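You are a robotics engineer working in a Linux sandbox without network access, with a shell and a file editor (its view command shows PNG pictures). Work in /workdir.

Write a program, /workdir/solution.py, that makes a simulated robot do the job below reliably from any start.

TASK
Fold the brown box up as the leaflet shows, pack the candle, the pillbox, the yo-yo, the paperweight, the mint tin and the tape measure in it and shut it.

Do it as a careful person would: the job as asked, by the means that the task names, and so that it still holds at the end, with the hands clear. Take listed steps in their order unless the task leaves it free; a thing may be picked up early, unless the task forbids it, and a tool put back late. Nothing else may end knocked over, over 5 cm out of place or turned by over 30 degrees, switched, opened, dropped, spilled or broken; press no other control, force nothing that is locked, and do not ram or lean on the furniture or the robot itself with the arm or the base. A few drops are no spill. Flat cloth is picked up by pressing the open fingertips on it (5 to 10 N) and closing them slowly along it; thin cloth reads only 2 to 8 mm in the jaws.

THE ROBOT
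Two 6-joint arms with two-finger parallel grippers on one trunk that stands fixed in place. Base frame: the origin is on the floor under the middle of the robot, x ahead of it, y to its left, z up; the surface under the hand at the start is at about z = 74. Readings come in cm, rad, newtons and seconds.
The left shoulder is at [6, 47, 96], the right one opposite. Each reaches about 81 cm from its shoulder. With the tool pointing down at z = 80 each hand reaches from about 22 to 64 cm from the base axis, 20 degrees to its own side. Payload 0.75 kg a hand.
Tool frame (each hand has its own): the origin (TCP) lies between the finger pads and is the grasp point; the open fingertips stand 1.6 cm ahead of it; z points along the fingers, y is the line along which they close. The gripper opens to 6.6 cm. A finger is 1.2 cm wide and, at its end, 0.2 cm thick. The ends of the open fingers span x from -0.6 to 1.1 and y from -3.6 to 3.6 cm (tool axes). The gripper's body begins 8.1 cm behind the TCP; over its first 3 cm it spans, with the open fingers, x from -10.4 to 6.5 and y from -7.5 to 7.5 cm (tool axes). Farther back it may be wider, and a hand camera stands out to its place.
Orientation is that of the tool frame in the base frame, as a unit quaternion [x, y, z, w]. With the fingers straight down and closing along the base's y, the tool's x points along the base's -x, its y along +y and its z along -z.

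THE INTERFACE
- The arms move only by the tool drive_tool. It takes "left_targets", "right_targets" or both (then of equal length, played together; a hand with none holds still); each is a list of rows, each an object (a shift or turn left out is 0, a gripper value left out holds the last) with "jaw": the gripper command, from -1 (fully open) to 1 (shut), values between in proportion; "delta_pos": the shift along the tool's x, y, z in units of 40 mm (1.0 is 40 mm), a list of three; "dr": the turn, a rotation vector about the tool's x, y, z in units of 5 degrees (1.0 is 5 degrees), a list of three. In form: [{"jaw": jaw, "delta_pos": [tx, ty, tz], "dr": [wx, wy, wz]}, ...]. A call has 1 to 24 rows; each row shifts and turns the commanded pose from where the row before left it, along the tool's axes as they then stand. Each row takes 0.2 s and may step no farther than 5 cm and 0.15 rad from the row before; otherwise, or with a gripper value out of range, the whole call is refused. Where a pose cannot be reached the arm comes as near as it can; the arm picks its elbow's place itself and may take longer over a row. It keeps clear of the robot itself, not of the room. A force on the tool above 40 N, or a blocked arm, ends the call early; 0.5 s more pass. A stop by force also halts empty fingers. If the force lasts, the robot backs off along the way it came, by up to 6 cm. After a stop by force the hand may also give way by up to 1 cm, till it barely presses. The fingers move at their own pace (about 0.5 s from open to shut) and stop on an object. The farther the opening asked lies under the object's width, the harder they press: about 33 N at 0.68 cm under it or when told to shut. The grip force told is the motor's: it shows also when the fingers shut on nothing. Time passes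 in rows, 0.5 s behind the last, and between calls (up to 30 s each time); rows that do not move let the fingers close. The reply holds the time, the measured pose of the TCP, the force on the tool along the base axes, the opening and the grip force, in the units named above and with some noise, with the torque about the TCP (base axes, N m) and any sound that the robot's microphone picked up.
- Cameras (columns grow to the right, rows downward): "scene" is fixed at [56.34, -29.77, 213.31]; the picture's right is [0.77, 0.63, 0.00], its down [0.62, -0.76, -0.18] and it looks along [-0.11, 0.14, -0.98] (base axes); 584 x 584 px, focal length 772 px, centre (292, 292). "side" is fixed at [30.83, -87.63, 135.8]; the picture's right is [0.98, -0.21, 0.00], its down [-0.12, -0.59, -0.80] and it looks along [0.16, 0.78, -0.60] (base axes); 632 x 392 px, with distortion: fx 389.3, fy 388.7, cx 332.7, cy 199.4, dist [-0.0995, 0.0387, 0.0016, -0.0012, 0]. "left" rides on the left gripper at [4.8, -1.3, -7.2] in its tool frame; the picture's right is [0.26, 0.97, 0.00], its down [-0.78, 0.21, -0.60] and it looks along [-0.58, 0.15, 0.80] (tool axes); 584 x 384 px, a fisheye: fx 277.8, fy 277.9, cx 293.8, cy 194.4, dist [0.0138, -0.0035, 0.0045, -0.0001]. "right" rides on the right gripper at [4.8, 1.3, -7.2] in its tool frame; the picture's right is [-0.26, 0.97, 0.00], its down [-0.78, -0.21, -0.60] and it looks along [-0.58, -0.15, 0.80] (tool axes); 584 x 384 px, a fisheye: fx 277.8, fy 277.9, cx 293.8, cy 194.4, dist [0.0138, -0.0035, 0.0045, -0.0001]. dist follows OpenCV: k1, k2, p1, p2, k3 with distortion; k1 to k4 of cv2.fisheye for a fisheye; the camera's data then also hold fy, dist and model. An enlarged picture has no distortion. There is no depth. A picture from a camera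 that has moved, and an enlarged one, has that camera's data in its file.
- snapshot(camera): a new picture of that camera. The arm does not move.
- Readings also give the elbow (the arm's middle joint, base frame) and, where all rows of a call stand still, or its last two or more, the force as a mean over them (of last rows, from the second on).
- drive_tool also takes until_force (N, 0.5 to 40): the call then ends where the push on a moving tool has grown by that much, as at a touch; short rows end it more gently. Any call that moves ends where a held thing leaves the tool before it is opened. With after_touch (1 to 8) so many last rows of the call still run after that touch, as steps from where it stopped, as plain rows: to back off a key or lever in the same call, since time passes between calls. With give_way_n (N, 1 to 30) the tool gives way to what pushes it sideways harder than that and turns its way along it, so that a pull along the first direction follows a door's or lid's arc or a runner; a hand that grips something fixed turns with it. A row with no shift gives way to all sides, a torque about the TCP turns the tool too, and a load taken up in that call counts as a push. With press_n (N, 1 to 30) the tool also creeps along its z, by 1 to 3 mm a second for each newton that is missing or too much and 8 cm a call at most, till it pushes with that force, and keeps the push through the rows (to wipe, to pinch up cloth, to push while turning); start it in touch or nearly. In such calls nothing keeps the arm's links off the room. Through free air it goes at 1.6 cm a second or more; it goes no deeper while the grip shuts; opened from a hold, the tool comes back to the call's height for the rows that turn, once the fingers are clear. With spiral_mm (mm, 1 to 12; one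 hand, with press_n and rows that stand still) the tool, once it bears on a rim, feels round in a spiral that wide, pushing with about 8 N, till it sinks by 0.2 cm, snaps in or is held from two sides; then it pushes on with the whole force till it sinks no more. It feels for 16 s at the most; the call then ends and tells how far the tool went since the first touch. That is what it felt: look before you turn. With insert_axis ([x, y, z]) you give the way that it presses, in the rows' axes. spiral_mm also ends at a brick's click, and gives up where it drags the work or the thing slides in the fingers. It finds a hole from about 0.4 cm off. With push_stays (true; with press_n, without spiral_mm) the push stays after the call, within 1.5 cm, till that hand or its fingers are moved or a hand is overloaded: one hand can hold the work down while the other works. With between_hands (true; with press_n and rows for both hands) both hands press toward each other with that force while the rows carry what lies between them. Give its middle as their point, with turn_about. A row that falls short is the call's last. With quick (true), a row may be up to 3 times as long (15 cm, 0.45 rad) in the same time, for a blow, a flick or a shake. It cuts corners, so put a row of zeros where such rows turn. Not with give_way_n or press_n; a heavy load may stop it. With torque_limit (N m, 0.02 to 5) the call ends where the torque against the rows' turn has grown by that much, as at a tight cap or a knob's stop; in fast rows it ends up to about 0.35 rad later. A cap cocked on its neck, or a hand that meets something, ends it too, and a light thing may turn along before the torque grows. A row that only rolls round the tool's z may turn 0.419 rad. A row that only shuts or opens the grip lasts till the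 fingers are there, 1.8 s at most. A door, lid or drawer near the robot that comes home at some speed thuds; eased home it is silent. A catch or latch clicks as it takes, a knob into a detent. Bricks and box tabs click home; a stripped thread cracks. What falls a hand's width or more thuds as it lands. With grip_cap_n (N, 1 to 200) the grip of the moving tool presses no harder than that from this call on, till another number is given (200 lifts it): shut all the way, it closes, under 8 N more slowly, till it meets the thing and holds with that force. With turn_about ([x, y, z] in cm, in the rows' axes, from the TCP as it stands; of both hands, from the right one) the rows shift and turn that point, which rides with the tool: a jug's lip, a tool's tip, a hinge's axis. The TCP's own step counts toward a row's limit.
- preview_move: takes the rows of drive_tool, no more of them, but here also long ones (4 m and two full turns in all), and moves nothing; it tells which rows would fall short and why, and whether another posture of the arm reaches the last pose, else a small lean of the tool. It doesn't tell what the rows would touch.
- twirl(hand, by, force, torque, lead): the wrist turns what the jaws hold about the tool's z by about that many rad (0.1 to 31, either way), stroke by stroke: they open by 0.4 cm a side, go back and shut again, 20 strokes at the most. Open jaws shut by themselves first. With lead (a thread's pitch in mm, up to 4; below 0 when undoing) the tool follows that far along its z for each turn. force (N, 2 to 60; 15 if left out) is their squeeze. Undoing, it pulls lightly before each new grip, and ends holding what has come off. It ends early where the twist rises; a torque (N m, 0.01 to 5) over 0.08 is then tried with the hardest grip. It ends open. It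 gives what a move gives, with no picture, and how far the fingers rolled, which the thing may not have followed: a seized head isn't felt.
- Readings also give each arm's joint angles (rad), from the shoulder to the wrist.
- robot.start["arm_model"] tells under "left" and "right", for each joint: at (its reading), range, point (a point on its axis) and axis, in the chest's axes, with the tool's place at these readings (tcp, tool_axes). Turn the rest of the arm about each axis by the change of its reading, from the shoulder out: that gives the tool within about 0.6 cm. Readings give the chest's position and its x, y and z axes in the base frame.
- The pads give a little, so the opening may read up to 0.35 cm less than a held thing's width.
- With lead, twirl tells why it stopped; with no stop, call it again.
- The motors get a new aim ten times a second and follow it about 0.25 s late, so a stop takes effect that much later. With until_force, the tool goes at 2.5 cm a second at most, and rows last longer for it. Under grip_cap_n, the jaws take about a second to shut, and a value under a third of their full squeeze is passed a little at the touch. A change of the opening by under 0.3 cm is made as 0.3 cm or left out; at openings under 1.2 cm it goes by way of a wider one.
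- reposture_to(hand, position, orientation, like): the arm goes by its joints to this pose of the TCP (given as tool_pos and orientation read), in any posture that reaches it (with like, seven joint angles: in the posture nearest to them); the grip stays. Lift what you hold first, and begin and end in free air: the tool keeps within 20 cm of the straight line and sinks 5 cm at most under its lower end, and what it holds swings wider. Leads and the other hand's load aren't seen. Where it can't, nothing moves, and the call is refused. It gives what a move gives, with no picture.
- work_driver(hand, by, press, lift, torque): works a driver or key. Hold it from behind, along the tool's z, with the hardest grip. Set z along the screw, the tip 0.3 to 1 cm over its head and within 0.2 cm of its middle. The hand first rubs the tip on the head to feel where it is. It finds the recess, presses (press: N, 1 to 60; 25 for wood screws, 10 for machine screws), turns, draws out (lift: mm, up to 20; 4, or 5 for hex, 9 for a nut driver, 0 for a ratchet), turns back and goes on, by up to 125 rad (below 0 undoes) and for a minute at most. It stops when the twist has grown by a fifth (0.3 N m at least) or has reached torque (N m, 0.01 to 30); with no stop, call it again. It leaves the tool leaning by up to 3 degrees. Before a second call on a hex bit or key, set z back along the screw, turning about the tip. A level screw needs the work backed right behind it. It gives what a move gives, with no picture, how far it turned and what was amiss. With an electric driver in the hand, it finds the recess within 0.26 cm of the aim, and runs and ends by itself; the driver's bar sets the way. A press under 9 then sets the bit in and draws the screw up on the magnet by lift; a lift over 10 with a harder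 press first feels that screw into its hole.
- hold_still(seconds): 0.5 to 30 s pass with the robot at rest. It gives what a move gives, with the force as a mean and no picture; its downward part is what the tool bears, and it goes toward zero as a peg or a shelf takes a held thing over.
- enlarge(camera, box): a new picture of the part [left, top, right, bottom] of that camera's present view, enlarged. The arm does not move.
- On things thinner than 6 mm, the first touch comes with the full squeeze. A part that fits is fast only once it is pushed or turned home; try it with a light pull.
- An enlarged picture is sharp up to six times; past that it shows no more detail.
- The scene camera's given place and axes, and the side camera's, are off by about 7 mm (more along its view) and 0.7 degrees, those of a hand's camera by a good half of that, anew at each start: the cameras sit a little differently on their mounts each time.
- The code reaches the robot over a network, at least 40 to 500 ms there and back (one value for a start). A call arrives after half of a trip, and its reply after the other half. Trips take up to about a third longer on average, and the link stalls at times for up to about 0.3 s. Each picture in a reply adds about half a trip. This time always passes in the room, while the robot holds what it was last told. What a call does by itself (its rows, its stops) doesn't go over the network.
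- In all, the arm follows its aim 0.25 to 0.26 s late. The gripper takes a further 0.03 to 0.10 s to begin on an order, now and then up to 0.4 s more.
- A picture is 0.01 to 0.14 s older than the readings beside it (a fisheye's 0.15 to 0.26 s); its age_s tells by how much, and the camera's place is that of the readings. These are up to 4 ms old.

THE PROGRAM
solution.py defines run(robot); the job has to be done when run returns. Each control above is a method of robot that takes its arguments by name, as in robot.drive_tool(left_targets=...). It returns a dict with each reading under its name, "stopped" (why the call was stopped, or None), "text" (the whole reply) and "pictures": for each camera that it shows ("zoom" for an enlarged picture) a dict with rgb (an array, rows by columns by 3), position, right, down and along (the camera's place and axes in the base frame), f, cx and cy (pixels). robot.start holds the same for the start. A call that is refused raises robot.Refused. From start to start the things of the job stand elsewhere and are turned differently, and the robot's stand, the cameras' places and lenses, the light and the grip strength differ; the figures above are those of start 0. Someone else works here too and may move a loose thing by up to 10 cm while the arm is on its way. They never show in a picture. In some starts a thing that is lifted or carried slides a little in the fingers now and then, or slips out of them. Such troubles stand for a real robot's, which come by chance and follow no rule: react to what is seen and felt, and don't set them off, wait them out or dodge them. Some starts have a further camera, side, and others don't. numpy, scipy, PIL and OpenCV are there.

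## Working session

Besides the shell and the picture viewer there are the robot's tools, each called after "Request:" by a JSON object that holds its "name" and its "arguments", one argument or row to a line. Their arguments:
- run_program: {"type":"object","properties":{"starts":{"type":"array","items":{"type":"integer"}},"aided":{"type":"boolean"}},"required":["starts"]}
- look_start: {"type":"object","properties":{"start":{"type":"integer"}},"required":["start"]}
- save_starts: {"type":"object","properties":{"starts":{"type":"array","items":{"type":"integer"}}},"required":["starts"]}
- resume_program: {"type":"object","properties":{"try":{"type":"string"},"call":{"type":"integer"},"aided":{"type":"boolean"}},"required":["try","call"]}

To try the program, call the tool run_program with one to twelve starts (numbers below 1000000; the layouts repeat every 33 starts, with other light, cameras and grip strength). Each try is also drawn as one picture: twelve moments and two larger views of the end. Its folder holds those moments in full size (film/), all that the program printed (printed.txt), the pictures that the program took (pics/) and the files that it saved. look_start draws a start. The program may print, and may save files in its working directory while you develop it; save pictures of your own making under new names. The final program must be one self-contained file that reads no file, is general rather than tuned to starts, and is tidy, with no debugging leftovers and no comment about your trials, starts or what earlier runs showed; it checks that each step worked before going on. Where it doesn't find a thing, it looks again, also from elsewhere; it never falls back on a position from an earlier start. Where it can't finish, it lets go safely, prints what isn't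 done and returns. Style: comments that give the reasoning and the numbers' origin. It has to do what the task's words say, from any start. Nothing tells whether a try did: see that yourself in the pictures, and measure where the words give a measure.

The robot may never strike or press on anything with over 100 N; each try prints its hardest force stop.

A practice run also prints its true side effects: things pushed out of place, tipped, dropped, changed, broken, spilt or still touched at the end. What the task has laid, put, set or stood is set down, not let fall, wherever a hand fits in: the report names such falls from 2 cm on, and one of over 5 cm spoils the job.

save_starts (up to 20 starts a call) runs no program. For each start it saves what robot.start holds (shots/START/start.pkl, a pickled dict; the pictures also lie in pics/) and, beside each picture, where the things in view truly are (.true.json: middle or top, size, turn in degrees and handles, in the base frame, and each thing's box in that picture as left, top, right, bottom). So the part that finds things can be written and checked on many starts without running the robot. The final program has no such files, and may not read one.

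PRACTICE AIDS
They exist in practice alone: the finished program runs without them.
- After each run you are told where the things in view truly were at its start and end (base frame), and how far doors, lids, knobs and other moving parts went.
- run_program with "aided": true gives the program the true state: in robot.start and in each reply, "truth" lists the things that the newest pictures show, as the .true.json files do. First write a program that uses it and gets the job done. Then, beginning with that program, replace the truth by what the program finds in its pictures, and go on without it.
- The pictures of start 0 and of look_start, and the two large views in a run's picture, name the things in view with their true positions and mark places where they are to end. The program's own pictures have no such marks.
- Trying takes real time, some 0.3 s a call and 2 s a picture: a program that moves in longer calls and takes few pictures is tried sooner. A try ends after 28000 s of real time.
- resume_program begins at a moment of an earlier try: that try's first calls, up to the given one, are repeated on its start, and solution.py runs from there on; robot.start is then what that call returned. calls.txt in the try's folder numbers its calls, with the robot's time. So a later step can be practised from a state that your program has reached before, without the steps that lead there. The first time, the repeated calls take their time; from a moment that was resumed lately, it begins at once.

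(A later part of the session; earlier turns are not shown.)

```bash
cd /workdir; cat w/vis0.py w/vis1.py w/x.py w/p1.py w/e2.py w/mk.sh w/last.sh
```

```text
import cv2
from scipy.ndimage import map_coordinates
CARD=.3
# name: parent, hinge point, hinge axis, half outline
def _mirror(pts): return [(-x,y) for x,y in pts[::-1]]
def _sym(pts): return pts+_mirror(pts)
def make_panels():
    P={}
    P['floor']=(None,None,None,_sym([(10.15,-8.65),(10.15,8.65)]))
    P['front']=('floor',(0,8.65),(1,0),_sym([(10.2,8.65),(10.33,9.25),(10.33,13.2)]))
    P['top']=('front',(0,13.16),(1,0),_sym([(9.92,13.16),(9.92,13.83)]))
    P['inner']=('top',(0,13.83),(1,0),_sym([(9.92,13.83),(9.62,18.12),(7.37,18.12),(7.18,18.43),(4.08,18.43),(3.88,18.12)]))
    P['back']=('floor',(0,-8.65),(-1,0),_sym([(10.19,-13.3),(10.19,-8.65)]))
    P['lid']=('back',(0,-13.22),(-1,0),_sym([(9.83,-29.58),(9.83,-13.22)]))
    P['tuck']=('lid',(0,-29.5),(-1,0),_sym([(8.08,-33.24),(9.28,-29.5)]))
    for s,t in((1,'+'),(-1,'-')):
        f=(lambda p:p) if s>0 else _mirror
        P['side'+t]=('floor',(10.15*s,0),(0,-s),f([(10.15,-8.43),(14.7,-8.43),(14.7,8.39),(10.15,8.39)]))
        P['fear'+t]=('side'+t,(0,8.3),(1,0),f([(10.52,8.3),(14.51,8.3),(14.51,12.2),(13.52,14.17),(10.52,14.17)]))
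        P['bear'+t]=('side'+t,(0,-8.3),(-1,0),f([(10.52,-8.3),(10.52,-13.63),(13.52,-13.63),(14.51,-11.62),(14.51,-8.3)]))
        P['wing'+t]=('lid',(9.66*s,0),(0,-s),f([(9.66,-13.8),(9.66,-28.95),(13.45,-27.45),(13.45,-17.93),(12.47,-16.05),(11.52,-14.78),(10.61,-14.08)]))
    return P
PANELS=make_panels()
SLOTS=[[(3.83,7.73),(3.83,8.2),(7.47,8.2),(7.47,7.73)],[(-7.47,7.73),(-7.47,8.2),(-3.83,8.2),(-3.83,7.73)]]
def panel_frames(ang):
    F={}
    for n,(par,pt,ax,_) in PANELS.items():
        if par is None: F[n]=(np.eye(3),np.zeros(3)); continue
        c=np.array([*pt,CARD/2]); R=rotv(np.array([*ax,0.])*np.radians(ang.get(n,0.))); R0,t0=F[par]
        F[n]=(R0@R,t0+R0@(c-R@c))
    return F
def inside(poly,xy,margin=0):
    poly=np.asarray(poly); a=poly; b=np.roll(poly,-1,0); x=xy[:,None,0]; y=xy[:,None,1]
    c=((a[:,1]>y)!=(b[:,1]>y))&(x<(b[:,0]-a[:,0])*(y-a[:,1])/(b[:,1]-a[:,1]+1e-12)+a[:,0])
    return c.sum(1)%2==1
def edge_samples(step=.4):
    out=[]
    for n,(par,pt,ax,poly) in PANELS.items():
        for pl in [poly]+(SLOTS if n=='floor' else []):
            pl=np.array(pl,float)
            for a,b in zip(pl,np.roll(pl,-1,0)):
                L=np.linalg.norm(b-a)
                if L<.4: continue
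                t=(b-a)/L; nr=np.array([t[1],-t[0]]); k=max(1,int((L-.3)/step))
                for u in (np.arange(k)+.5)/k:
                    p=a+t*(.15+u*(L-.3))
                    joined=any(inside(PANELS[m][3],(p+nr*.06)[None])[0] for m in PANELS if m!=n)
                    out.append((n,p,t,nr,joined))
    return dict(panel=np.array([o[0] for o in out]),p=np.array([o[1] for o in out]),t=np.array([o[2] for o in out]),n=np.array([o[3] for o in out]),crease=np.array([o[4] for o in out]))
EDGES=edge_samples()
class Cam:
    def __init__(s,p):
        s.img=np.asarray(p['rgb']); s.pos=np.array(p['position'],float)
        u,_,v=np.linalg.svd(np.c_[p['right'],p['down'],p['along']]); s.R=u@v
        s.f=p['f']; s.fy=p.get('fy',s.f); s.cx=p['cx']; s.cy=p['cy']; s.model=p.get('model'); s.k=np.array(p.get('dist',[0]*5),float)
    def pix(s,X):
        x,y,z=X[...,0],X[...,1],X[...,2]
        if s.model=='fisheye':
            r=np.hypot(x,y)+1e-9; t=np.arctan2(r,z); t2=t*t; k=s.k
            d=t*(1+t2*(k[0]+t2*(k[1]+t2*(k[2]+t2*k[3]))))/r; a,b=x*d,y*d
        else:
            z=np.maximum(z,1e-3); a,b=x/z,y/z
            if s.model:
                k=s.k; r2=np.minimum(a*a+b*b,2); d=1+r2*(k[0]+r2*(k[1]+r2*k[4]))
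                a,b=a*d+2*k[2]*a*b+k[3]*(r2+2*a*a),b*d+k[2]*(r2+2*b*b)+2*k[3]*a*b
        return np.stack([s.f*a+s.cx-.5,s.fy*b+s.cy-.5],-1)
    def project(s,P,pos=None,R=None):
        return s.pix((np.asarray(P)-(s.pos if pos is None else pos))@(s.R if R is None else R))
    def ray(s,uv):
        uv=np.asarray(uv,float); a=(uv[...,0]+.5-s.cx)/s.f; b=(uv[...,1]+.5-s.cy)/s.fy
        if s.model=='fisheye':
            d=np.hypot(a,b)+1e-9; t=d.copy(); k=s.k
            for _ in range(6): t2=t*t; t=d/(1+t2*(k[0]+t2*(k[1]+t2*(k[2]+t2*k[3]))))
            return np.stack([np.sin(t)*a/d,np.sin(t)*b/d,np.cos(t)],-1)
        X=np.stack([a,b,np.ones_like(a)],-1)
        if s.model:
            for _ in range(8):
                e=(uv-s.pix(X))/[s.f,s.fy]; X[...,:2]+=e
        return X/np.linalg.norm(X,axis=-1,keepdims=True)
def fit_flat(cam,pos,R,dbg=None):
    img=cam.img.astype(np.float32); B=cv2.GaussianBlur(img[...,0]-img[...,2],(0,0),.8); G=img.mean(2)
    dark=cv2.morphologyEx((cv2.GaussianBlur(G,(0,0),1)<55).astype(np.uint8),cv2.MORPH_OPEN,np.ones((7,7),np.uint8)); dark=cv2.dilate(dark,np.ones((9,9),np.uint8))
    m=~EDGES['crease']; P=np.c_[EDGES['p'][m],np.full(m.sum(),CARD)]; T=np.c_[EDGES['t'][m],np.zeros(m.sum())]; N=np.c_[EDGES['n'][m],np.zeros(m.sum())]
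    h,w=B.shape; p0,R0=pos,R
    for rad in (40,40,30,20,14,9,6,4,3,3,3):
        uv=cam.project(P,pos,R); t=cam.project(P+T*.01,pos,R)-uv; t/=np.linalg.norm(t,axis=1)[:,None]; n=np.c_[-t[:,1],t[:,0]]
        n*=np.sign(((cam.project(P+N*.01,pos,R)-uv)*n).sum(1))[:,None]
        ok=(uv[:,0]>2)&(uv[:,0]<w-3)&(uv[:,1]>2)&(uv[:,1]<h-3)&(((P-pos)@R)[:,2]>0)
        ds=np.arange(-rad-1,rad+1.1,.5); S=(uv[:,None]+n[:,None]*ds[None,:,None]).astype(np.float32)
        pr=cv2.remap(B,S[...,0],S[...,1],cv2.INTER_LINEAR,borderMode=cv2.BORDER_REPLICATE); dk=cv2.remap(dark,S[...,0],S[...,1],cv2.INTER_NEAREST,borderValue=1)
        g=(pr[:,:-4]-pr[:,4:])*(dk[:,2:-2]==0); d=ds[2:-2]
        k=(np.minimum(g,25)*np.exp(-.5*(d/rad)**2)+g*.1).argmax(1); i=np.arange(len(k))
        ww=np.clip(g-g[i,k][:,None]*.5,0,None)*(abs(d[None]-d[k][:,None])<=2.5); off=(ww*d).sum(1)/(ww.sum(1)+1e-9); ok&=(g[i,k]>10)&(dk[i,k]==0)&(dk[i,k+4]==0)
        tgt=uv+n*off[:,None]
        for _ in range(3):
            f=lambda x:((cam.project(P[ok],pos+x[:3],rotv(x[3:])@R)-tgt[ok])*n[ok]).sum(1)
            r=f(np.zeros(6)); J=np.array([(f(e*1e-4)-r)/1e-4 for e in np.eye(6)]).T; sg=max(.4,rad/6); W=1/(1+(r/sg)**2)/sg**2/4
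            Pr=np.diag([1,1,1,200,200,200.]); H=J.T@(J*W[:,None])+Pr
            x=-np.linalg.solve(H,J.T@(W*r)+Pr@np.r_[pos-p0,logm(R@R0.T)]); pos=pos+x[:3]; R=rotv(x[3:])@R
    if dbg is not None:
        for u,o in zip(cam.project(P,pos,R),ok): cv2.circle(dbg,(int(u[0]*16),int(u[1]*16)),12,(0,255,0) if o else (0,0,255),-1,shift=4)
    return pos,R,(abs(r)<1).sum(),np.median(abs(r)),np.linalg.inv(H)
UP=V(0,0,1); rad=np.radians; TIP=1.77
def load(robot,path):
    b=Rob(robot,pickle.load(open('/workdir/runs/'+path,'rb'))); b.cams=pickle.load(open('/workdir/shots/0/start.pkl','rb'))['pictures']; return b
def relocate(b,h,tag=''):
    cam=Cam(b.pic(h,tag=tag)); pos0,R0=b.campose(h,b.q(h),cam.pos,cam.R,b.off[h],b.mount[h])
    t=b.truebox(); Rt=rz(t[3])
    pos,R,n,med,C=fit_flat(cam,Rt.T@(pos0-t[:3]),Rt.T@R0)
    p,Q=b.pose(h); tip=p+Q[:,2]*1.6; tv=pos+R@R0.T@(tip-pos0); M=R0@R.T; yaw=np.arctan2(M[1,0]-M[0,1],M[0,0]+M[1,1])
    b.box=np.r_[tip-rz(yaw)@tv,yaw]; b.tb=b.B(t[:3]); print('reloc',n,round(med,2),b.box[:3]-t[:3],np.degrees(yaw).round(1))
def retrue(b):
    b.box=b.truebox()+V(-.22,-.07,0,0); b.tb=b.B(b.truebox()[:3])
def jw(w): return float(np.clip(1-2*w/6.6,-1,1))
def ppose(b,I,o,phi,w,sg,jaw=None):
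    phi=rad(phi); u=o*np.cos(phi)+UP*np.sin(phi); z=o*np.sin(phi)-UP*np.cos(phi)
    return b.W(I+u*w/2-z*TIP,tool(z,sg*u))+(() if jaw is None else (jw(jaw),))
def inner_tip(b,h,sg):
    p,R=b.pose(h); return b.B(p+R@V(0,-sg*b.r[h+'_width']/2,TIP))
def sweep(b,h,I,o,sg,a0,a1,w0,w1,jaw=None,turn=5,**kw):
    n=int(max(abs(a1-a0)/turn,abs(w1-w0)/.5,1)+.99)
    return b.play({h:[ppose(b,I,o,a0+(a1-a0)*k/n,w0+(w1-w0)*k/n,sg,w0+(w1-w0)*k/n if jaw is None else jaw) for k in range(1,n+1)]},**kw)
def brief(b,h,sg,tag):
    t=b.truth['brown box']; print(tag,'tip',inner_tip(b,h,sg),'Fz',b.r[h+'_ft_force'][2],'w',b.r[h+'_width'],b.r[h+'_finger_force'],b.angles(),b.B(V(*t['centre']))[:2])
def gpose(b,C,o,th,r,sg,shift=0,jaw=None):
    t=rad(th); e=o*np.cos(t)+UP*np.sin(t); u=o*np.sin(t)-UP*np.cos(t)
    return b.W(C+e*(r+TIP)-u*shift,tool(-e,sg*u))+(() if jaw is None else (jw(jaw),))
def groll(b,h,C,o,r,sg,a0,a1,turn=5,**kw):
    n=int(abs(a1-a0)/turn+.99) or 1
    return b.play({h:[gpose(b,C,o,a0+(a1-a0)*k/n,r,sg) for k in range(1,n+1)]},**kw)
def drag(b,h,at,new,N=12):
    b.jaw[h]=-1; pose=lambda z:b.W(V(*at,z+TIP),DOWN)
    b.jmove({h:pose(3)}); b.move({h:pose(.3)},step=1); b.press(h,N); b.box=new.copy(); b.move({h:pose(.3)},step=1,turn=.04); b.tell('dragged',h); b.press(h,0); b.move({h:pose(3)})
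def tips(b,h,sg):
    p,R=b.pose(h); w=b.r[h+'_width']; return [b.B(p+R@V(0,k*sg*w/2,TIP)) for k in(-1,1)]
def tt(b,h,sg,o,C,tag):
    i,e=tips(b,h,sg); t=b.B(b.truebox()[:3])-b.tb
    return f"{tag} in({(i-C)@o:.2f},{i[2]:.2f}) out({(e-C)@o:.2f},{e[2]:.2f}) box{t@o:.1f} F{b.r[h+'_ft_force'][2]:.0f} f{b.r[h+'_finger_force']}"
def opose(b,E,o,phi,w,sg,jaw=None):
    return ppose(b,E-(o*np.cos(rad(phi))+UP*np.sin(rad(phi)))*w,o,phi,w,sg,jaw)
def ang(b,name): return b.truth.get('brown box '+name,{}).get('now')
import builtins
_log=open('out.txt','w')
def print(*a): builtins.print(*a,file=_log,flush=True)
deg=np.degrees
FL={'side+':('left side',V(10.15,0,.15),V(1,0,0),4.55),'side-':('right side',V(-10.15,0,.15),V(-1,0,0),4.55),
    'wing+':('left lid wing',V(9.66,-22.5,.15),V(1,0,0),3.79),'wing-':('right lid wing',V(-9.66,-22.5,.15),V(-1,0,0),3.79),
    'tuck':('lid flap',V(0,-29.5,.15),V(0,-1,0),3.74),'inner':('inner wall',V(0,13.5,.15),V(0,1,0),4.62),'front':('front wall',V(0,8.65,.15),V(0,1,0),4.6)}
LEAN=rad(6)
def follow(L,i,h,th):
    t=rad(th); x=L*np.cos(t)+.15*np.sin(t)+i; z=L*np.sin(t)-.15*np.cos(t)-.15
    d=np.sqrt(max(x*x+z*z-(h*np.cos(LEAN))**2,.01)); return deg(np.arctan2(z,x)-np.arctan2(h*np.cos(LEAN),d)),d-h*np.sin(LEAN)
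def path_ok(h,poses,q4=.25):
    for P,R,*_ in poses:
        q=ik(h,P,R)
        if q is None or q[4]<q4 or (q<LIM[:,0]+.05).any() or (q>LIM[:,1]-.05).any() or q[2]<.35: return False
    return True
def fresh(b): b.pic('scene'); retrue(b)
def total(b,k):
    if k=='inner': return ang(b,'inner wall')+ang(b,'wall top')
    return ang(b,FL[k][0])
def up(b,h,z=9):
    p,R=b.goal[h]; b.move({h:(V(p[0],p[1],max(p[2],74+z)),R)})
def first(b,h,k,sg,inset=1.,cap=10,N=26,top=45,turn=8,quick=False):
    name,C,o,L=FL[k]; w=min(L+inset+1.1,6.6); b.jaw[h]=jw(w); E=C+o*(L+.45)-UP*.15
    b.jmove({h:opose(b,E+UP*6,o,-6,w,sg)},grip_cap_n=200); fresh(b)
    b.move({h:opose(b,E+UP*.6,o,-6,w,sg)}); b.settle([h])
    b.move({h:opose(b,E-UP*.1,o,-6,w,sg)},step=.4)
    a0=-deg(.3/w)-.5; b.push[h]=-UP*5; b.move({h:opose(b,E,o,a0,w,sg)}); bb=b.bear(h,N)
    b.grip(h,0,grip_cap_n=cap); t0=tt(b,h,sg,o,C,bb); w1=b.r[h+'_width']
    I=E-o*(w1+w)/2+UP*.3; i=(C-I)@o
    while not path_ok(h,[ppose(b,I,o,top,w1,sg)]): top-=3
    n=int(np.ceil((top-a0)/turn)); A=np.linspace(a0,top,n+1)[1:]
    ok=b.play({h:[ppose(b,I+UP*.2*np.sin(rad(max(a,0))),o,a,w1,sg,0) for a in A]},**({'quick':True} if quick else {}))
    t1=tt(b,h,sg,o,C,f'roll{top}'); m=total(b,k)
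    b.press(h,0); b.play({h:[ppose(b,I+UP*.3,o,top+(10-top)*j/4,w1+(6.6-w1)*j/4,sg,w1+(6.6-w1)*j/4) for j in range(1,5)]}); up(b,h); fresh(b)
    print(k,'first',t0,'|',t1,'ok',ok,'max',m,'rest',total(b,k))
def contact(L,i,th,phi):
    t=rad(th); a=rad(phi); u=V(np.cos(a),np.sin(a)); n=V(-u[1],u[0]); e=V(np.cos(t),np.sin(t)); A=V(.15*e[1]+i,-.15*e[0]-.15); E=A+L*e
    w=E@u-max(E@n,0)*np.tan(LEAN)
    if A@n<0 and e@n>1e-3: w=max(w if E@n>0 else 0,(A-e*(A@n)/(e@n))@u)
    return w,E@n
def lean(b,pose,t,I):
    P,R,*j=pose; c=b.W(I); Q=rotv(R[:,1]*rad(t)); return (c+Q@(P-c),Q@R,*j)
def pinch(b,h,k,sg,cap=10,N=26,top=48,imax=3.9,th0=None,end=170,hold=False):
    name,C,o,L=FL[k]; fresh(b); th0=total(b,k) if th0 is None else th0; reach=L*np.cos(rad(th0))+.15*np.sin(rad(th0))
    i=min(imax,6.6-.5-reach); I=C-o*i+UP*.15; b.jaw[h]=-1
    for tl in (0,10,-10,18,-18):
        pp=lambda a,w,j=None,z=0:lean(b,ppose(b,I+UP*(z+.15*np.sin(rad(a))+.6*abs(np.sin(rad(tl)))),o,a,w,sg,j),tl*sg,I)
        if path_ok(h,[pp(a,w) for w in (1,5) for a in np.linspace(0,top,8)]): break
    hh=min(contact(L,i,th0,0)[1],2.2)/np.cos(LEAN); plan=[]; a=0
    for th in np.linspace(th0,end,int((end-th0)/5)+2):
        a=min(top,max(a,follow(L,i,hh,min(th,125))[0])); w=contact(L,i,th,a)[0]
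        if w<.5 or a==top and th-a<42 and th<95: break
        plan.append((th,a,w))
    a0,w0=plan[0][1:]
    b.jmove({h:pp(a0,6.6,z=6)},grip_cap_n=200)
    b.move({h:pp(a0,6.6,z=.5)}); b.settle([h],.12,2)
    b.push[h]=-UP*5; b.move({h:pp(a0,6.6)}); bb=b.bear(h,N)
    b.play({h:[pp(a0,w,w-.8*j/3) for j,w in enumerate(np.linspace(6.6,w0,4)) if j]},grip_cap_n=cap); out=[tt(b,h,sg,o,C,f'{bb} grip{total(b,k):.0f}')]
    for j in range(1,len(plan),6):
        ok=b.play({h:[pp(a,w,max(w-(.8 if th<100 else .3),0)) for th,a,w in plan[j:j+6]]},grip_cap_n=cap if plan[j][0]<100 else 20); th,al,w=plan[j:j+6][-1]
        out.append(f'{th:.0f}/{total(b,k):.0f} a{al:.0f} w{w:.1f}/{b.r[h+"_width"]} f{b.r[h+"_finger_force"]}')
        if not ok or b.r[h+'_width']>w+.4: break
    out.append(tt(b,h,sg,o,C,'end')); m=total(b,k); w=b.r[h+'_width']
    if not hold:
        b.press(h,0); b.play({h:[pp(al+(15-al)*j/8,w+(6.6-w)*j/8,w+(6.6-w)*j/8,.2) for j in range(1,9)]}); up(b,h); fresh(b)
    print(k,f'i{i:.1f} tl{tl}',' | '.join(out),'max',m,'rest',total(b,k))
def home(b,h,new=V(41,-17,74,0),at=(0,0),force=False):
    fresh(b)
    if not force and np.linalg.norm(b.box[:2]-new[:2])<1.5: return
    new=new.copy(); new[3]=b.box[3]; b.jaw[h]=-1; pose=lambda z:b.W(V(*at,z+TIP),DOWN)
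    b.jmove({h:pose(8)}); b.move({h:pose(.3)},step=1.5); b.bear(h,22); b.box=new; b.move({h:pose(.3)},step=1,turn=.04); b.press(h,0); up(b,h); fresh(b); print('home',b.box)
def marked(b,name): b.mark(name)

def run(robot):
    try: main(robot)
    except Exception:
        import traceback; print(traceback.format_exc()[-700:])
def aimcam(h,p,tgt,roll):
    pass
def run(robot):
    b=Rob(robot); b.box=b.truebox(); b.cams=robot.start['pictures']
    b.jaw={'left':-1,'right':-1}
    b.jmove({'left':(V(32,30.,98),DOWN)})
    for h,L in (('right',[((36,-15,92),0,(0,0)),((38,-20,86),-1.2,(0,0)),((44,-10,85),-.6,(.4,.2)),((42,-18,85),1.2,(.3,-.3)),((46,-8,86),2.2,(-.1,.4)),((36,-8,84),1.0,(-.3,.2)),((36,-25,84),.2,(.2,-.4)),((48,-20,84),2.4,(.4,0))]),
                ('left',[((38,8,92),0,(0,-.2)),((40,2,86),-1.0,(.2,-.3)),((42,-4,86),-.6,(.4,-.5)),((38,4,85),-2.2,(.3,-.1)),((40,-6,86),-1.6,(.1,-.6)),((34,0,85),.6,(-.1,-.4)),((44,4,85),1.2,(.4,-.3)),((46,2,85),-2.4,(.5,-.3))])):
        for p,roll,(tx,ty) in L:
            R=rotv(V(ty,-tx,0))@rz(roll)@DOWN
            if not reach_ok(h,V(*p),R): print('skip',p); continue
            b.jmove({h:(V(*p),R)}); e0=b.err(h); b.settle([h]); n,med=b.look_flat(h); e1=b.err(h); rms=b.calibrate()
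            print(h,e0,e1,'bias',b.bias[h]*1000,n,round(med,2),'rms %.2f'%rms,np.degrees(b.off[h]),b.mount[h][:3],b.box[:3],np.degrees(b.box[3]).round(2))
            b.goal[h]=b.pose(h); b.bias[h]*=.5
        if h=='right': b.jmove({h:(V(34,-36,92),DOWN)})
    b.jmove({'left':(V(34,20,92),DOWN)})
    b.mark('cal')
    h='right'
    b.jmove({h:(V(36,-30,86),DOWN)}); b.zoom('side',b.pose(h)[0]+[0,0,3],13,'f')
    b.jmove({h:(V(36,-30,86),rz(1.4)@DOWN)}); b.zoom('side',b.pose(h)[0]+[0,0,3],13,'f')
    b.grip(h,0); b.zoom('side',b.pose(h)[0]+[0,0,3],13,'f'); b.zoom('side',b.pose(h)[0]+[0,0,8],30,'f'); b.pic(h,tag='f'); b.pic(h,[230,90,370,230],tag='f')
    b.save()
#!/bin/bash
cd /workdir; cat w/kin.py w/lib1.py w/vis0.py w/vis1.py "$@" > solution.py
#!/bin/bash
cd /workdir; d=$(ls -d runs/* | tail -1); date; echo $d; tail -1 $d/calls.txt | cut -c1-80; ls $d/p*_*.png >/dev/null 2>&1 && python3 w/mont.py w/m.png ${1:-3} ${2:-.8} $d/p*_*.png; cat $d/out.txt | cut -c1-${3:-420}
```

```bash
cd /workdir; cat w/p2.py w/p3.py w/e9.py
```

```text
EAR={(1,1):'left front ear',(-1,1):'right front ear',(1,-1):'left back ear',(-1,-1):'right back ear'}
def allowed(b,h,poses):
    p,R=b.cmd[h]; rows=[]
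    for P,Q,*_ in poses:
        q=ik(h,P,Q); P,Q=fk(h,q-b.off[h]); rows.append({'delta_pos':list(R.T@(P-p)/4),'dr':list(logm(R.T@Q)/rad(5))}); p,R=P,Q
    r=b.robot.preview_move(**{h+'_targets':rows}); b.ncall+=1; return r['text']
def ear(b,h,sx,sy,N=21,P=(-2.5,2.2),L0=24):
    name=EAR[sx,sy]; fresh(b); sn='left side' if sx>0 else 'right side'; ts=ang(b,sn)
    C=V(10.15*sx,8.3*sy,.3); A=V(0,sy,0); Bv=V(-sx,0,0); I=C+A*P[0]+Bv*P[1]
    key=np.array([(-38,6,6.6,1),(-20,5,6.3,1),(0,4,5.3,.75),(18,4,3.9,.33),(33,4,2.5,0),(40,4,1.0,0)])
    plan=np.array([np.interp(np.linspace(0,5,21),np.arange(6),k) for k in key.T]).T
    def pp(j,sg,d=UP*0,w=None):
        az,ro,w0,tl=plan[j]; tl=tl*Ln; w=w or w0; J=I+d+UP*.5*np.sin(rad(tl)); return lean(b,ppose(b,J,A*np.cos(rad(az))+Bv*np.sin(rad(az)),ro,w,sg,w),tl*sg*sx*sy,J)
    best=None
    for Ln in range(L0,-1,-4):
        for sg in (1,-1):
            ps=[pp(j,sg) for j in range(21)]
            if path_ok(h,ps):
                q5=np.array([ik(h,*p[:2])[5] for p in ps]); c=abs(q5).max()+5*(abs(np.diff(q5)).max()>1)
                if best is None or c<best[0]: best=c,sg
        if best: break
    sg=best[1]; out=A*.3-Bv*1.1
    print('zdir',b.Rb().T@pp(0,sg)[1][:,2],'xdir',b.Rb().T@pp(0,sg)[1][:,0])
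    b.jaw[h]=-1; b.jmove({h:pp(0,sg,out+UP*7)[:2]},grip_cap_n=200); b.move({h:pp(0,sg,out+UP*.6)[:2]}); b.move({h:pp(0,sg,UP*.5)[:2]},step=.6); b.settle([h],.15,2)
    b.push[h]=-UP*5; b.move({h:pp(0,sg)[:2]}); L=[b.bear(h,N)]
    for j in range(1,21,4):
        ok=b.play({h:[pp(k,sg) for k in range(j,j+4)]},grip_cap_n=8); t=b.truebox()
        L.append(f"{ang(b,name):.0f} s{ang(b,sn):.0f} w{plan[j+3,2]:.1f}/{b.r[h+'_width']} f{b.r[h+'_finger_force']} F{b.r[h+'_ft_force'][2]:.0f} box{b.B(t[:3])[:2].round(1)}{deg(t[3]-b.box[3]):.0f}")
        if not ok or b.r[h+'_width']>plan[j+3,2]+.5: break
    b.play({h:[pp(j+3-m,sg,w=min(6.6,plan[j+3,2]+m*1.)) for m in range(1,5)]}); b.press(h,0); up(b,h); fresh(b)
    print(name,'sg',sg,'lean',Ln,' | '.join(L),'rest',ang(b,name),'side',ts,ang(b,sn))
def carry(b,h,new,sx=1):
    fresh(b); ts=ang(b,'left side' if sx>0 else 'right side'); C=V(10.15*sx,0,.15); o=V(sx,0,0); sg=-sx
    G=C+(o*np.cos(rad(ts))+UP*np.sin(rad(ts)))*2.5; R=tool(-UP,sg*o); pose=lambda z:b.W(G+UP*(TIP+z),R)
    b.jaw[h]=jw(3.5); b.jmove({h:pose(5)},grip_cap_n=200); b.move({h:pose(0)}); b.grip(h,0); b.box=new.copy(); b.move({h:pose(0)},step=1,turn=.04); b.settle([h],.15,2); b.grip(h,3.5); up(b,h); fresh(b); print('carry',b.box)
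def profile(a):
    t=np.radians(np.cumsum(a)); return np.cumsum(np.r_[[[0,0]],np.c_[np.cos(t),np.sin(t)]*V(4.51,.67,4.29)[:,None]],0),t
def wall_up(b,h,sg=1,N=22,cap=10,top=48,x=0):
    fresh(b); a0=chain3(b); C=V(x,8.65,.15); o=V(0,1,0)
    def geo(al,phi,i):
        p,t=profile([al,a0[1],a0[2]]); n=np.c_[np.sin(t),-np.cos(t)]*.15; pts=np.r_[p[1:]+n,p[1:3]+n[1:]]+[i,-.15]
        u=V(np.cos(rad(phi)),np.sin(rad(phi))); hh=pts@V(-u[1],u[0]); w=pts@u-hh*np.tan(LEAN); k=np.argmax(np.where(hh>0,w,-9)); return w[k],hh[k]
    i=min(3,6.6-.45-geo(a0[0],0,0)[0]); I=C-o*i+UP*.15; b.jaw[h]=-1
    h0=min(profile(a0)[0][1,1]+.2,2.2); plan=[]; a=0
    for th in np.linspace(a0[0],92,int((92-a0[0])/5)+2):
        a=min(top,max(a,follow(4.9,i,h0,th)[0]+3)) if plan else 0; w=geo(th,a,i)[0]
        if a==top and th-a<38: break
        plan.append((th,a,w))
    pp=lambda a,w,j=None,z=0:ppose(b,I+UP*(z+.15*np.sin(rad(a))),o,a,w,sg,j)
    b.jmove({h:pp(0,6.6,z=9)},grip_cap_n=200); b.move({h:pp(0,6.6,z=.5)}); b.settle([h],.12,2)
    b.push[h]=-UP*5; b.move({h:pp(0,6.6)}); out=[b.bear(h,N)]
    b.play({h:[pp(0,w,w-.8*j/3) for j,w in enumerate(np.linspace(6.6,plan[0][2],4)) if j]},grip_cap_n=cap)
    for j in range(1,len(plan),5):
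        ok=b.play({h:[pp(a,w,w-.8) for th,a,w in plan[j:j+5]]}); th,al,w=plan[j:j+5][-1]
        out.append(f'{th:.0f}/{chain3(b).round()} a{al:.0f} w{w:.1f}/{b.r[h+"_width"]} f{b.r[h+"_finger_force"]}')
        if not ok: break
    b.zoom('side',b.W(V(0,8,3)),20,'w'); w=b.r[h+'_width']
    b.play({h:[pp(al+(10-al)*j/8,w+(6.6-w)*min(j/3,1),w+(6.6-w)*min(j/3,1)) for j in range(1,9)]}); b.press(h,0); up(b,h,12); fresh(b)
    print(f'wall i{i:.1f}',' | '.join(out),'rest',chain3(b),b.angles())
def chain3(b): return np.array([ang(b,n) for n in('front wall','wall top','inner wall')])


def easy(h,pose,c,q1=1.16):
    P,R,*j=pose; d=unit(V(*(P-V(6,-47*SG[h],0))[:2],0)); ax=np.cross(d,UP)
    for t in range(0,50):
        Q=rotv(ax*rad(t)); q=ik(h,c+Q@(P-c),Q@R)
        if q is not None and q[2]>.5 and q[1]<q1: break
    return (c+Q@(P-c),Q@R,*j)
def pin(b,at,F=24,tilt=20):
    h='right'; z=V(0,np.sin(rad(tilt)),-np.cos(rad(tilt))); R=tool(z,V(1,0,0)); p=lambda dz:b.W(V(*at,dz)-z*TIP,R)
    b.jaw[h]=jw(4); b.jmove({h:p(8)},grip_cap_n=200); b.move({h:p(.3)},step=1.5); print('pin',R[:,0],b.bear(h,F))
def st(b,tag,C,k):
    t=b.truebox(); a=b.angles(); h='left'
    print(tag,(tips(b,h,1)[k]-C)[1:].round(1),chain3(b).round(),'ears',a.get('-front ear'),a.get('+front ear'),'sides',a.get('-side'),a.get('+side'),'box',b.B(t[:3])[:2].round(1),round(deg(t[3]-b.box[3])),'w',b.r[h+'_width'],b.r[h+'_finger_force'],'tilt',round(deg(np.arccos(-b.pose(h)[1][2,2]))),b.r[h+'_ft_force'])
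def stroke1(b,x=0):
    h='left'; C=V(x,8.65,.15); o=V(0,1,0); p,t=profile(chain3(b)); w=5.5
    L=lambda y,z,phi:easy(h,opose(b,C+V(0,y,z),o,phi,w,1),b.W(C+V(0,y,z)))
    b.jaw[h]=jw(w); y0=p[3,0]+.7; b.jmove({h:L(y0+3,9,-35)}); b.move({h:L(y0+1.5,2.5,-40)}); b.move({h:L(y0,.5,-40)}); b.settle([h]); st(b,'at',C,1)
    path=[(8.2,.5,-40),(7.9,1.6,-40)]+[(7.8*np.cos(rad(t)),7.8*np.sin(rad(t)),-40+(t-22)*.33) for t in range(22,107,14)]
    for k,(y,z,phi) in enumerate(path):
        b.move({h:L(y,z,phi)},step=.7); st(b,f'{y:.1f},{z:.1f}',C,1)
        if k in(3,8): b.pic('scene',[200,170,380,350],'f')
    b.move({h:L(3,7.8,-25)}); b.move({h:L(6,7.5,-25)}); b.move({h:L(8,12,-15)}); st(b,'rest',C,1)
def hold_side(b,sx=-1,y=-4,new=None):
    h='right'; ts=ang(b,'left side' if sx>0 else 'right side'); C=V(10.15*sx,y,.15); o=V(sx,0,0)
    R=tool(-UP,V(1,0,0)); pose=lambda z,t=ts:b.W(C+(o*np.cos(rad(t))+UP*np.sin(rad(t)))*1.8+UP*(TIP+z),R)
    b.jaw[h]=jw(3.5); b.jmove({h:pose(5)},grip_cap_n=200); b.move({h:pose(0)}); b.settle([h],.15,2); b.grip(h,0)
    if new is not None: b.box=new.copy()
    b.move({h:pose(0,90)},step=1,turn=.04); b.settle([h],.15,2); b.press(h,4); fresh(b); print('hold',b.box,b.angles())
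def stroke2(b,x=-2):
    h='left'; C=V(x,8.65,.15); o=V(0,1,0); p,t=profile(chain3(b))
    L=lambda y,z,w:easy(h,ppose(b,C+V(0,y,z),o,0,w,1),b.W(C+V(0,y,z)))
    y0=p[3,0]+1.6; z0=p[3,1]-1.2; b.jaw[h]=jw(4); b.jmove({h:L(y0,z0+5,4)}); b.move({h:L(y0,z0,4)}); b.settle([h],.2,2); st(b,'at',C,0)
    path=[(3.5,6.7,4,0),(1.5,7.3,4,0),(-.5,7.4,4,0),(-2,7.1,4.3,0),(-3.1,6.1,4.8,0),(-3.5,4.8,5.2,0),(-3.5,3.4,5.2,0),(-3.1,2.4,4.4,0),(-2.9,2.2,3.4,0),(-2.5,1.8,2.8,0),(-2.4,.9,2.7,0),(-2.4,0,2.7,0),(-1.9,0,1.9,0),(-1.4,0,1.1,0),(-.8,0,.3,0)]
    for k,(y,z,w,se) in enumerate(path):
        b.push[h]=V(0,-1.5,0) if k<3 else V(0,-1,-3) if k<5 else V(0,0,-3)
        b.jaw[h]=jw(w); b.move({h:L(y,z,max(w,.97))},step=.6)
        if k==8: b.push['right']=V(0,0,0); b.grip('right',4)
        st(b,f'{y:.1f},{z:.1f}',C,0)
        if k in(11,): b.pic(h,tag='s')
    b.push[h]=V(0,0,0); b.grip(h,0); st(b,'grip',C,0); b.grip(h,3.5); st(b,'open',C,0); up(b,h,9); st(b,'up',C,0); fresh(b); b.mark('rolled'); b.pic(h,tag='s')
    b.jaw[h]=1; b.move({h:L(-.5,6,0)}); b.settle([h],.1,2); b.move({h:L(-.5,4.8,0)},step=.5)
    for F in(18,24,30): print(b.bear(h,F)); st(b,'pressed',C,0)
    b.press(h,0); up(b,h,10); st(b,'up',C,0); b.grip('right',3.5); up(b,'right',10)
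    b.pic('scene',[200,170,380,350],'f'); b.mark('seated')
def rest4(b): return {k:v for k,v in b.angles().items() if 'front' not in k and k not in('wall top','inner wall')}
def lpin(b,at,F=22):
    h='left'; R=tool(-UP,V(-1,0,0)); p=lambda dz:easy(h,b.W(V(*at,dz+TIP),R),b.W(V(*at,dz)),1.08)
    b.jaw[h]=jw(3); b.jmove({h:p(9)},grip_cap_n=200); b.move({h:p(.4)},step=1.5); print('lpin',p(0)[1][:,0],b.bear(h,F))
def lidpt(s,be,ga,n=0):
    a,c=rad(be),rad(be+ga); y=-8.65-4.57*np.cos(a)-s*np.cos(c)-n*np.sin(c); z=.15+4.57*np.sin(a)+s*np.sin(c)-n*np.cos(c); return V(0,y,z)
def pusher(b,P,pitch):
    p=rad(pitch); z=V(0,np.sin(p),-np.cos(p)); R=tool(z,V(1,0,0)); return b.W(P-z*TIP-R[:,0]*.3,R)
def back_up(b,top=55):
    h='right'; fresh(b); lpin(b,(-3,3)); H=V(0,-8.65,.15); G=V(0,-29.4,1.8)
    def pose(be,dz=0):
        Q=rx(-rad(be)); z=Q@rx(-rad(5))@-UP; return b.W(H+Q@(G-H)-z*(TIP+dz),tool(z,V(0,1,0)))
    print('q',[ik(h,*pose(a)).round(2) for a in(0,25,top)],pose(0)[1][:,0])
    b.jaw[h]=jw(3); b.jmove({h:pose(0,7)}); b.move({h:pose(0)}); b.settle([h],.15,2); b.grip(h,0,grip_cap_n=12)
    for a in range(0,top-5,28):
        b.play({h:[pose(x) for x in np.linspace(a,min(a+28,top),8)[1:]]}); b.pic('scene'); t=b.truebox(); print(a+28,rest4(b),b.B(t[:3]).round(1),b.r[h+'_width'])
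    b.play({h:[pose(x) for x in np.linspace(top,27,7)[1:]]}); b.grip(h,3,grip_cap_n=200); b.move({h:pose(27,6)}); b.pic('scene'); print('rest',rest4(b)); b.mark('lifted')
    be=ang(b,'back wall'); b.jaw[h]=jw(4); E=lidpt(16.3,be,0)
    b.jmove({h:pusher(b,E+V(0,-5,5),55)}); b.move({h:pusher(b,E+V(0,-3,-3),60)}); b.move({h:pusher(b,E+V(0,.7,-3),60)})
    for a in (be+5,45,60,75,88):
        b.move({h:pusher(b,lidpt(13,a,0,.5),60 if a<70 else 50)},step=1.5); b.pic('scene'); print(a,rest4(b))
    b.pic('side',tag='b')
    for a in (70,50,38): b.move({h:pusher(b,lidpt(13,a,0,.5),60)})
    b.move({h:pusher(b,lidpt(13,38,0,.5)+V(0,-7,0),55)}); b.move({h:pusher(b,lidpt(13,38,0,.5)+V(0,-8,10),20)})
    b.press('left',0); up(b,'left',12); fresh(b); print('rest',rest4(b))
ITEMS=('candle','pillbox','yo-yo','paperweight','mint tin','tape measure')
def hand_at(P,c,pitch):
    z=rotv(c*rad(pitch))@-UP; R=tool(z,c); return P-z*TIP+UP*.6*abs(np.sin(rad(pitch))),R
def transfer(b,h,name,P,yaw):
    b.pic('scene'); t=b.truth[name]; A=V(*t['centre'][:2],t['foot_top_z'][0]+.3); sz=t['size']; a0=rad(t['yaw'])+(0 if sz[0]<=sz[1] else np.pi/2); w=min(sz[:2])
    rnd=sz[0]==sz[1]; best=None
    for pitch in (0,8,-8,15,-15,22,-22):
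        for a in (np.arange(12)*np.pi/6 if rnd else a0+V(0,np.pi)):
            for e in (yaw,yaw+np.pi):
                ps=[hand_at(Q+UP*dz,V(np.cos(x),np.sin(x),0),pitch) for Q,x in((A,a),(P,e)) for dz in(0,7)]
                if path_ok(h,ps):
                    c=abs(pitch)/10+sum(abs(ik(h,*p)[5]) for p in ps)/4
                    if best is None or c<best[0]: best=c,ps,pitch
    if best is None: return False
    a,a1,p,p1=best[1]; b.jaw[h]=-1; b.jmove({h:a1},grip_cap_n=200); b.move({h:(a[0]+UP*2.5,a[1])}); b.settle([h],.12,2); b.move({h:a}); b.grip(h,0,grip_cap_n=15); w1=b.r[h+'_width']
    b.move({h:a1}); b.jmove({h:p1}); b.move({h:(p[0]+UP*1.5,p[1])}); b.settle([h],.12,2); b.move({h:(p[0]-UP*.1,p[1])},step=.6); e=b.err(h); b.grip(h,min(w1+.9,6.6),grip_cap_n=200); b.move({h:p1}); b.pic('scene')
    print(name,h,'pitch',best[2],'w',w,w1,'err',e,'at',b.B(V(*b.truth[name]['centre'])),'want',b.B(P)); return True
def ear_home(b,sx,tilt=20):
    h='right'; z=V(0,np.sin(rad(tilt)),-np.cos(rad(tilt))); R=tool(z,V(1,0,0)); name=EAR[sx,-1]
    P=lambda a,y,zz,w,j=None:b.W(V(sx*(10.15-a+w/2),y,zz)-z*TIP,R)+(jw(w if j is None else j),)
    b.jaw[h]=jw(4.5); b.jmove({h:P(2.6,-12,8,4.5)[:2]},grip_cap_n=200); b.move({h:P(2.6,-12,1.8,4.5)[:2]}); b.settle([h],.15,2)
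    L=[]
    def note(): b.pic('scene'); L.append(f"{ang(b,name):.0f} w{b.r[h+'_width']} f{b.r[h+'_finger_force']}")
    b.move({h:P(2.6,-7,1.8,4.5)[:2]},step=1); note()
    b.play({h:[P(2.6+(.2-2.6)*k,-7+.6*k,1.8,4.5+(.4-4.5)*k) for k in np.linspace(0,1,7)[1:]]},grip_cap_n=15); b.grip(h,0); note()
    b.play({h:[P(2.6+(.2-2.6)*k,-7+.6*k,1.8,4.5+(.4-4.5)*k) for k in np.linspace(1,0,7)[1:]]+[P(2.6,y,1.8,4.5) for y in(-7.7,-8.4,-9,-9.5,-10,-10.5)]}); up(b,h,10); note(); print(name,L,b.B(b.truebox()[:3]))
def back_up(b,top=55):
    h='right'; H=V(0,-8.65,.15); G=V(0,-29.4,1.8)
    def pose(be,dz=0):
        Q=rx(-rad(be)); z=Q@rx(-rad(5))@-UP; return b.W(H+Q@(G-H)-z*(TIP+dz),tool(z,V(0,1,0)))
    b.jaw[h]=jw(3); b.jmove({h:pose(0,7)}); b.move({h:pose(0)}); b.settle([h],.15,2); b.grip(h,0,grip_cap_n=12)
    for a in range(0,top-5,14):
        b.play({h:[pose(x) for x in np.linspace(a,min(a+14,top),5)[1:]]}); b.pic('scene'); t=b.truebox(); print(a+14,rest4(b),b.B(t[:3]).round(1),b.r[h+'_width'],b.B(V(*b.truth['brown box lid']['centre'])))
    b.play({h:[pose(x) for x in np.linspace(top,27,7)[1:]]}); b.grip(h,3,grip_cap_n=200); b.move({h:pose(27,6)}); b.pic('scene'); print('rest',rest4(b),b.B(V(*b.truth['brown box lid']['centre']))); b.mark('lifted')
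def beta(b):
    p=b.B(V(*b.truth['brown box lid']['pivot'])-b.Rb()@b.tb); return round(deg(np.arctan2(p[2]-.15,-8.65-p[1])))
def lidst(b,tag):
    b.pic('scene'); t=b.truebox(); a=b.angles(); print(tag,'be',beta(b),{k:a.get(k) for k in('lid','lid flap','-lid wing','+lid wing','-back ear')},(b.B(t[:3])-b.tb)[:2].round(1),round(deg(t[3]-b.box[3])),'tilt',b.truth['brown box'].get('tilt'),b.r['right_width'],b.r['right_ft_force'])
def wing_up(b,sx=1,top=93):
    h='right'; H=V(0,-8.65,.15); G=V(9.66*sx,-13.22-9,1.7)
    def pose(be,dz=0):
        Q=rx(-rad(be)); z=rx(-rad(-25+be*.65))@-UP; return b.W(H+Q@(G-H)-z*(TIP+dz),tool(z,V(1,0,0)))
    print([ik(h,*pose(a)).round(2) for a in(0,30,60,top)])
    b.jaw[h]=jw(3); b.jmove({h:pose(0,7)}); b.move({h:pose(0)}); b.settle([h],.15,2); b.grip(h,0,grip_cap_n=10)
    for a in range(0,top-5,31):
        b.play({h:[pose(x) for x in np.linspace(a,min(a+31,top),8)[1:]]}); lidst(b,a+31)
    b.play({h:[pose(x) for x in np.linspace(top,42,12)[1:]]}); b.grip(h,3,grip_cap_n=200); b.move({h:pose(42,7)}); lidst(b,'rest')
def transfer(b,h,name,P,yaw):
    b.pic('scene'); t=b.truth[name]; A=V(*t['centre'][:2],t['foot_top_z'][0]+.3); sz=t['size']; a0=rad(t['yaw'])+(0 if sz[0]<=sz[1] else np.pi/2); w=min(sz[:2])
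    rnd=sz[0]==sz[1]; best=None
    for pitch in (0,8,-8,15,-15,22,-22):
        for a in (np.arange(12)*np.pi/6 if rnd else a0+V(0,np.pi)):
            for e in (yaw,yaw+np.pi):
                ps=[hand_at(Q+UP*dz,V(np.cos(x),np.sin(x),0),pitch) for Q,x in((A,a),(P,e)) for dz in(0,7)]
                if path_ok(h,ps):
                    c=abs(pitch)/10+sum(abs(ik(h,*p)[5]) for p in ps)/4
                    if best is None or c<best[0]: best=c,ps,pitch
    if best is None: return False
    a,a1,p,p1=best[1]; b.jaw[h]=-1; b.jmove({h:a1},grip_cap_n=200); b.move({h:(a[0]+UP*2.5,a[1])}); b.settle([h],.12,2); b.move({h:a}); b.grip(h,0,grip_cap_n=15); w1=b.r[h+'_width']
    b.move({h:a1}); b.jmove({h:p1}); b.move({h:(p[0]+UP*1.5,p[1])}); b.settle([h],.12,2); b.move({h:(p[0]-UP*.1,p[1])},step=.6); e=b.err(h); b.grip(h,min(w1+.8,6.6),grip_cap_n=200); b.move({h:p1}); b.jmove({h:PARK[h]}); b.pic('scene')
    print(name,h,'pitch',best[2],'w',w,w1,'err',e,'at',b.B(V(*b.truth[name]['centre'])),'want',b.B(P)); return True
PARK={'left':(V(33,22,90),DOWN),'right':(V(30,-20,96),DOWN)}
def pusher(b,s,be,ga,n=0,d=(0,0,0),x=0):
    th=be+ga; p=rad(np.clip(180-th,25,55)); z=V(0,np.sin(p),-np.cos(p)); R=tool(z,V(1,0,0)); N=V(0,np.sin(rad(th)),np.cos(rad(th)))
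    return b.W(lidpt(s,be,ga,n+.15+.48*abs(R[:,0]@N))+V(x,0,0)+d-z*TIP-R[:,0]*.28,R)
def shut(b):
    h='right'; fresh(b); be=beta(b); b.jaw[h]=jw(4); S=14
    b.jmove({h:pusher(b,S,be,0,1.5,(0,-7,9))},grip_cap_n=200); b.move({h:pusher(b,S,be,0,1.5,(0,-7,0))}); b.move({h:pusher(b,S,be,0,1.5)}); lidst(b,'at')
    key=[(be,0),(55,4),(88,10),(89,30),(89,55),(87,70),(83,79),(79,85),(79,88),(80,92),(86,92),(90,90)]
    for (a,c),(a1,c1) in zip(key,key[1:]):
        n=int(abs(a1+c1-a-c)/5)+2; b.play({h:[pusher(b,S,a+(a1-a)*k/n,c+(c1-c)*k/n) for k in range(1,n+1)]}); lidst(b,f'{a1},{c1} {b.err(h).round(1)}')
        if c1 in(79,88): b.zoom('side',b.W(V(0,5,5)),20,'c')
    for F in(15,22): print(b.bear(h,F)); lidst(b,'pressed')
    b.press(h,0); b.move({h:pusher(b,S,90,90,3)},step=.5); lidst(b,'off'); up(b,h,16); b.jmove(PARK); lidst(b,'end'); b.zoom('side',b.W(V(0,0,3)),20,'c')
def guide(b,x=-2,y=8.25,F=18,t=30):
    h='left'; z=V(0,-np.sin(rad(t)),-np.cos(rad(t))); R=tool(z,V(-1,0,0)); p=lambda dz:b.W(V(x,y,4.8+dz)-z*TIP+R[:,0]*.2,R)
    b.jaw[h]=jw(3); b.jmove({h:p(5)},grip_cap_n=200); b.move({h:p(.6)}); b.settle([h],.08,4); b.move({h:p(0)},step=.3); print('guide',R[:,0],ik(h,*p(0)),b.bear(h,F),b.err(h))
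def shut(b):
    h='right'; fresh(b); be=beta(b); b.jaw[h]=jw(4); S=12.5; guide(b)
    P=lambda *a:pusher(b,*a,x=2)
    b.jmove({h:P(14,be,0,1.5,(0,-7,9))},grip_cap_n=200); b.move({h:P(14,be,0,1.5,(0,-7,0))}); b.move({h:P(S,be,0,2.5)}); lidst(b,'at')
    key=[(be,0),(55,4),(88,10),(89,30),(89,55),(88,70),(87,75),(86,79),(86,83),(87,86)]
    for (a,c),(a1,c1) in zip(key,key[1:]):
        n=int(abs(a1+c1-a-c)/5)+2; b.play({h:[P(S,a+(a1-a)*k/n,c+(c1-c)*k/n) for k in range(1,n+1)]})
        if c1 in(55,70): b.settle([h],.15,2)
        lidst(b,f'{a1},{c1} {b.err(h).round(1)}')
        if c1 in(79,83): b.zoom('side',b.W(V(0,5,5)),20,'c')
        if c1==83: b.press('left',0); p,R=b.goal['left']; b.move({'left':(p+b.Rb()@V(0,4,3),R)}); lidst(b,'left off')
    b.mark('down'); return P
def probes(b,P):
    h='right'; S=12.5
    def peek(tag):
        b.press(h,0); b.move({h:P(S,90,90,1.5)},step=.5); lidst(b,'   after '+tag); b.move({h:P(S,90,89)},step=.5)
    for g in(87,88,89,90): b.move({h:P(S,90,g)}); b.settle([h],.1,2); b.robot.hold_still(seconds=1.5); lidst(b,f'dwell{g} {b.err(h)}')
    peek('dwell'); b.move({h:P(S,90,91)}); print(b.bear(h,33)); lidst(b,'hard'); peek('hard')
    b.move({h:P(S,90,91)}); print(b.bear(h,20)); b.move({h:P(S+.6,90,91)},step=.2); lidst(b,'fwd'); peek('fwd')
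def set_flap(b,k,to):
    h='right'; name,C,o,L=FL[k]; b.pic('scene'); a0=ang(b,name); sg=-1 if k!='wing-' else 1
    if k=='tuck': sg=-1
    b.jaw[h]=jw(3); b.jmove({h:gpose(b,C,o,a0,8,sg)},grip_cap_n=200); b.move({h:gpose(b,C,o,a0,1.8,sg)}); b.settle([h],.15,2); b.grip(h,0)
    groll(b,h,C,o,1.8,sg,a0,to); b.pic('scene'); m=ang(b,name); groll(b,h,C,o,1.8,sg,to,to+28); b.grip(h,3); up(b,h,10); b.pic('scene'); print(k,a0,'to',m,'rest',ang(b,name))
def main(robot):
    b=load(robot,"046_start0/state_down.pkl"); b.tb=V(.22,.07,0); fresh(b); h='right'; S=12.5; P=lambda *a:pusher(b,*a,x=2)
    b.move({h:P(S,90,91)}); b.bear(h,15); lidst(b,'held')
    for k in range(24): b.robot.hold_still(seconds=30)
    b.press(h,0)
    for g in(85,75,60,45): b.move({h:P(S,90,g)},step=.7); lidst(b,f'off{g}')
    b.move({h:P(S,60,40,3)},step=.7); lidst(b,'free')
```

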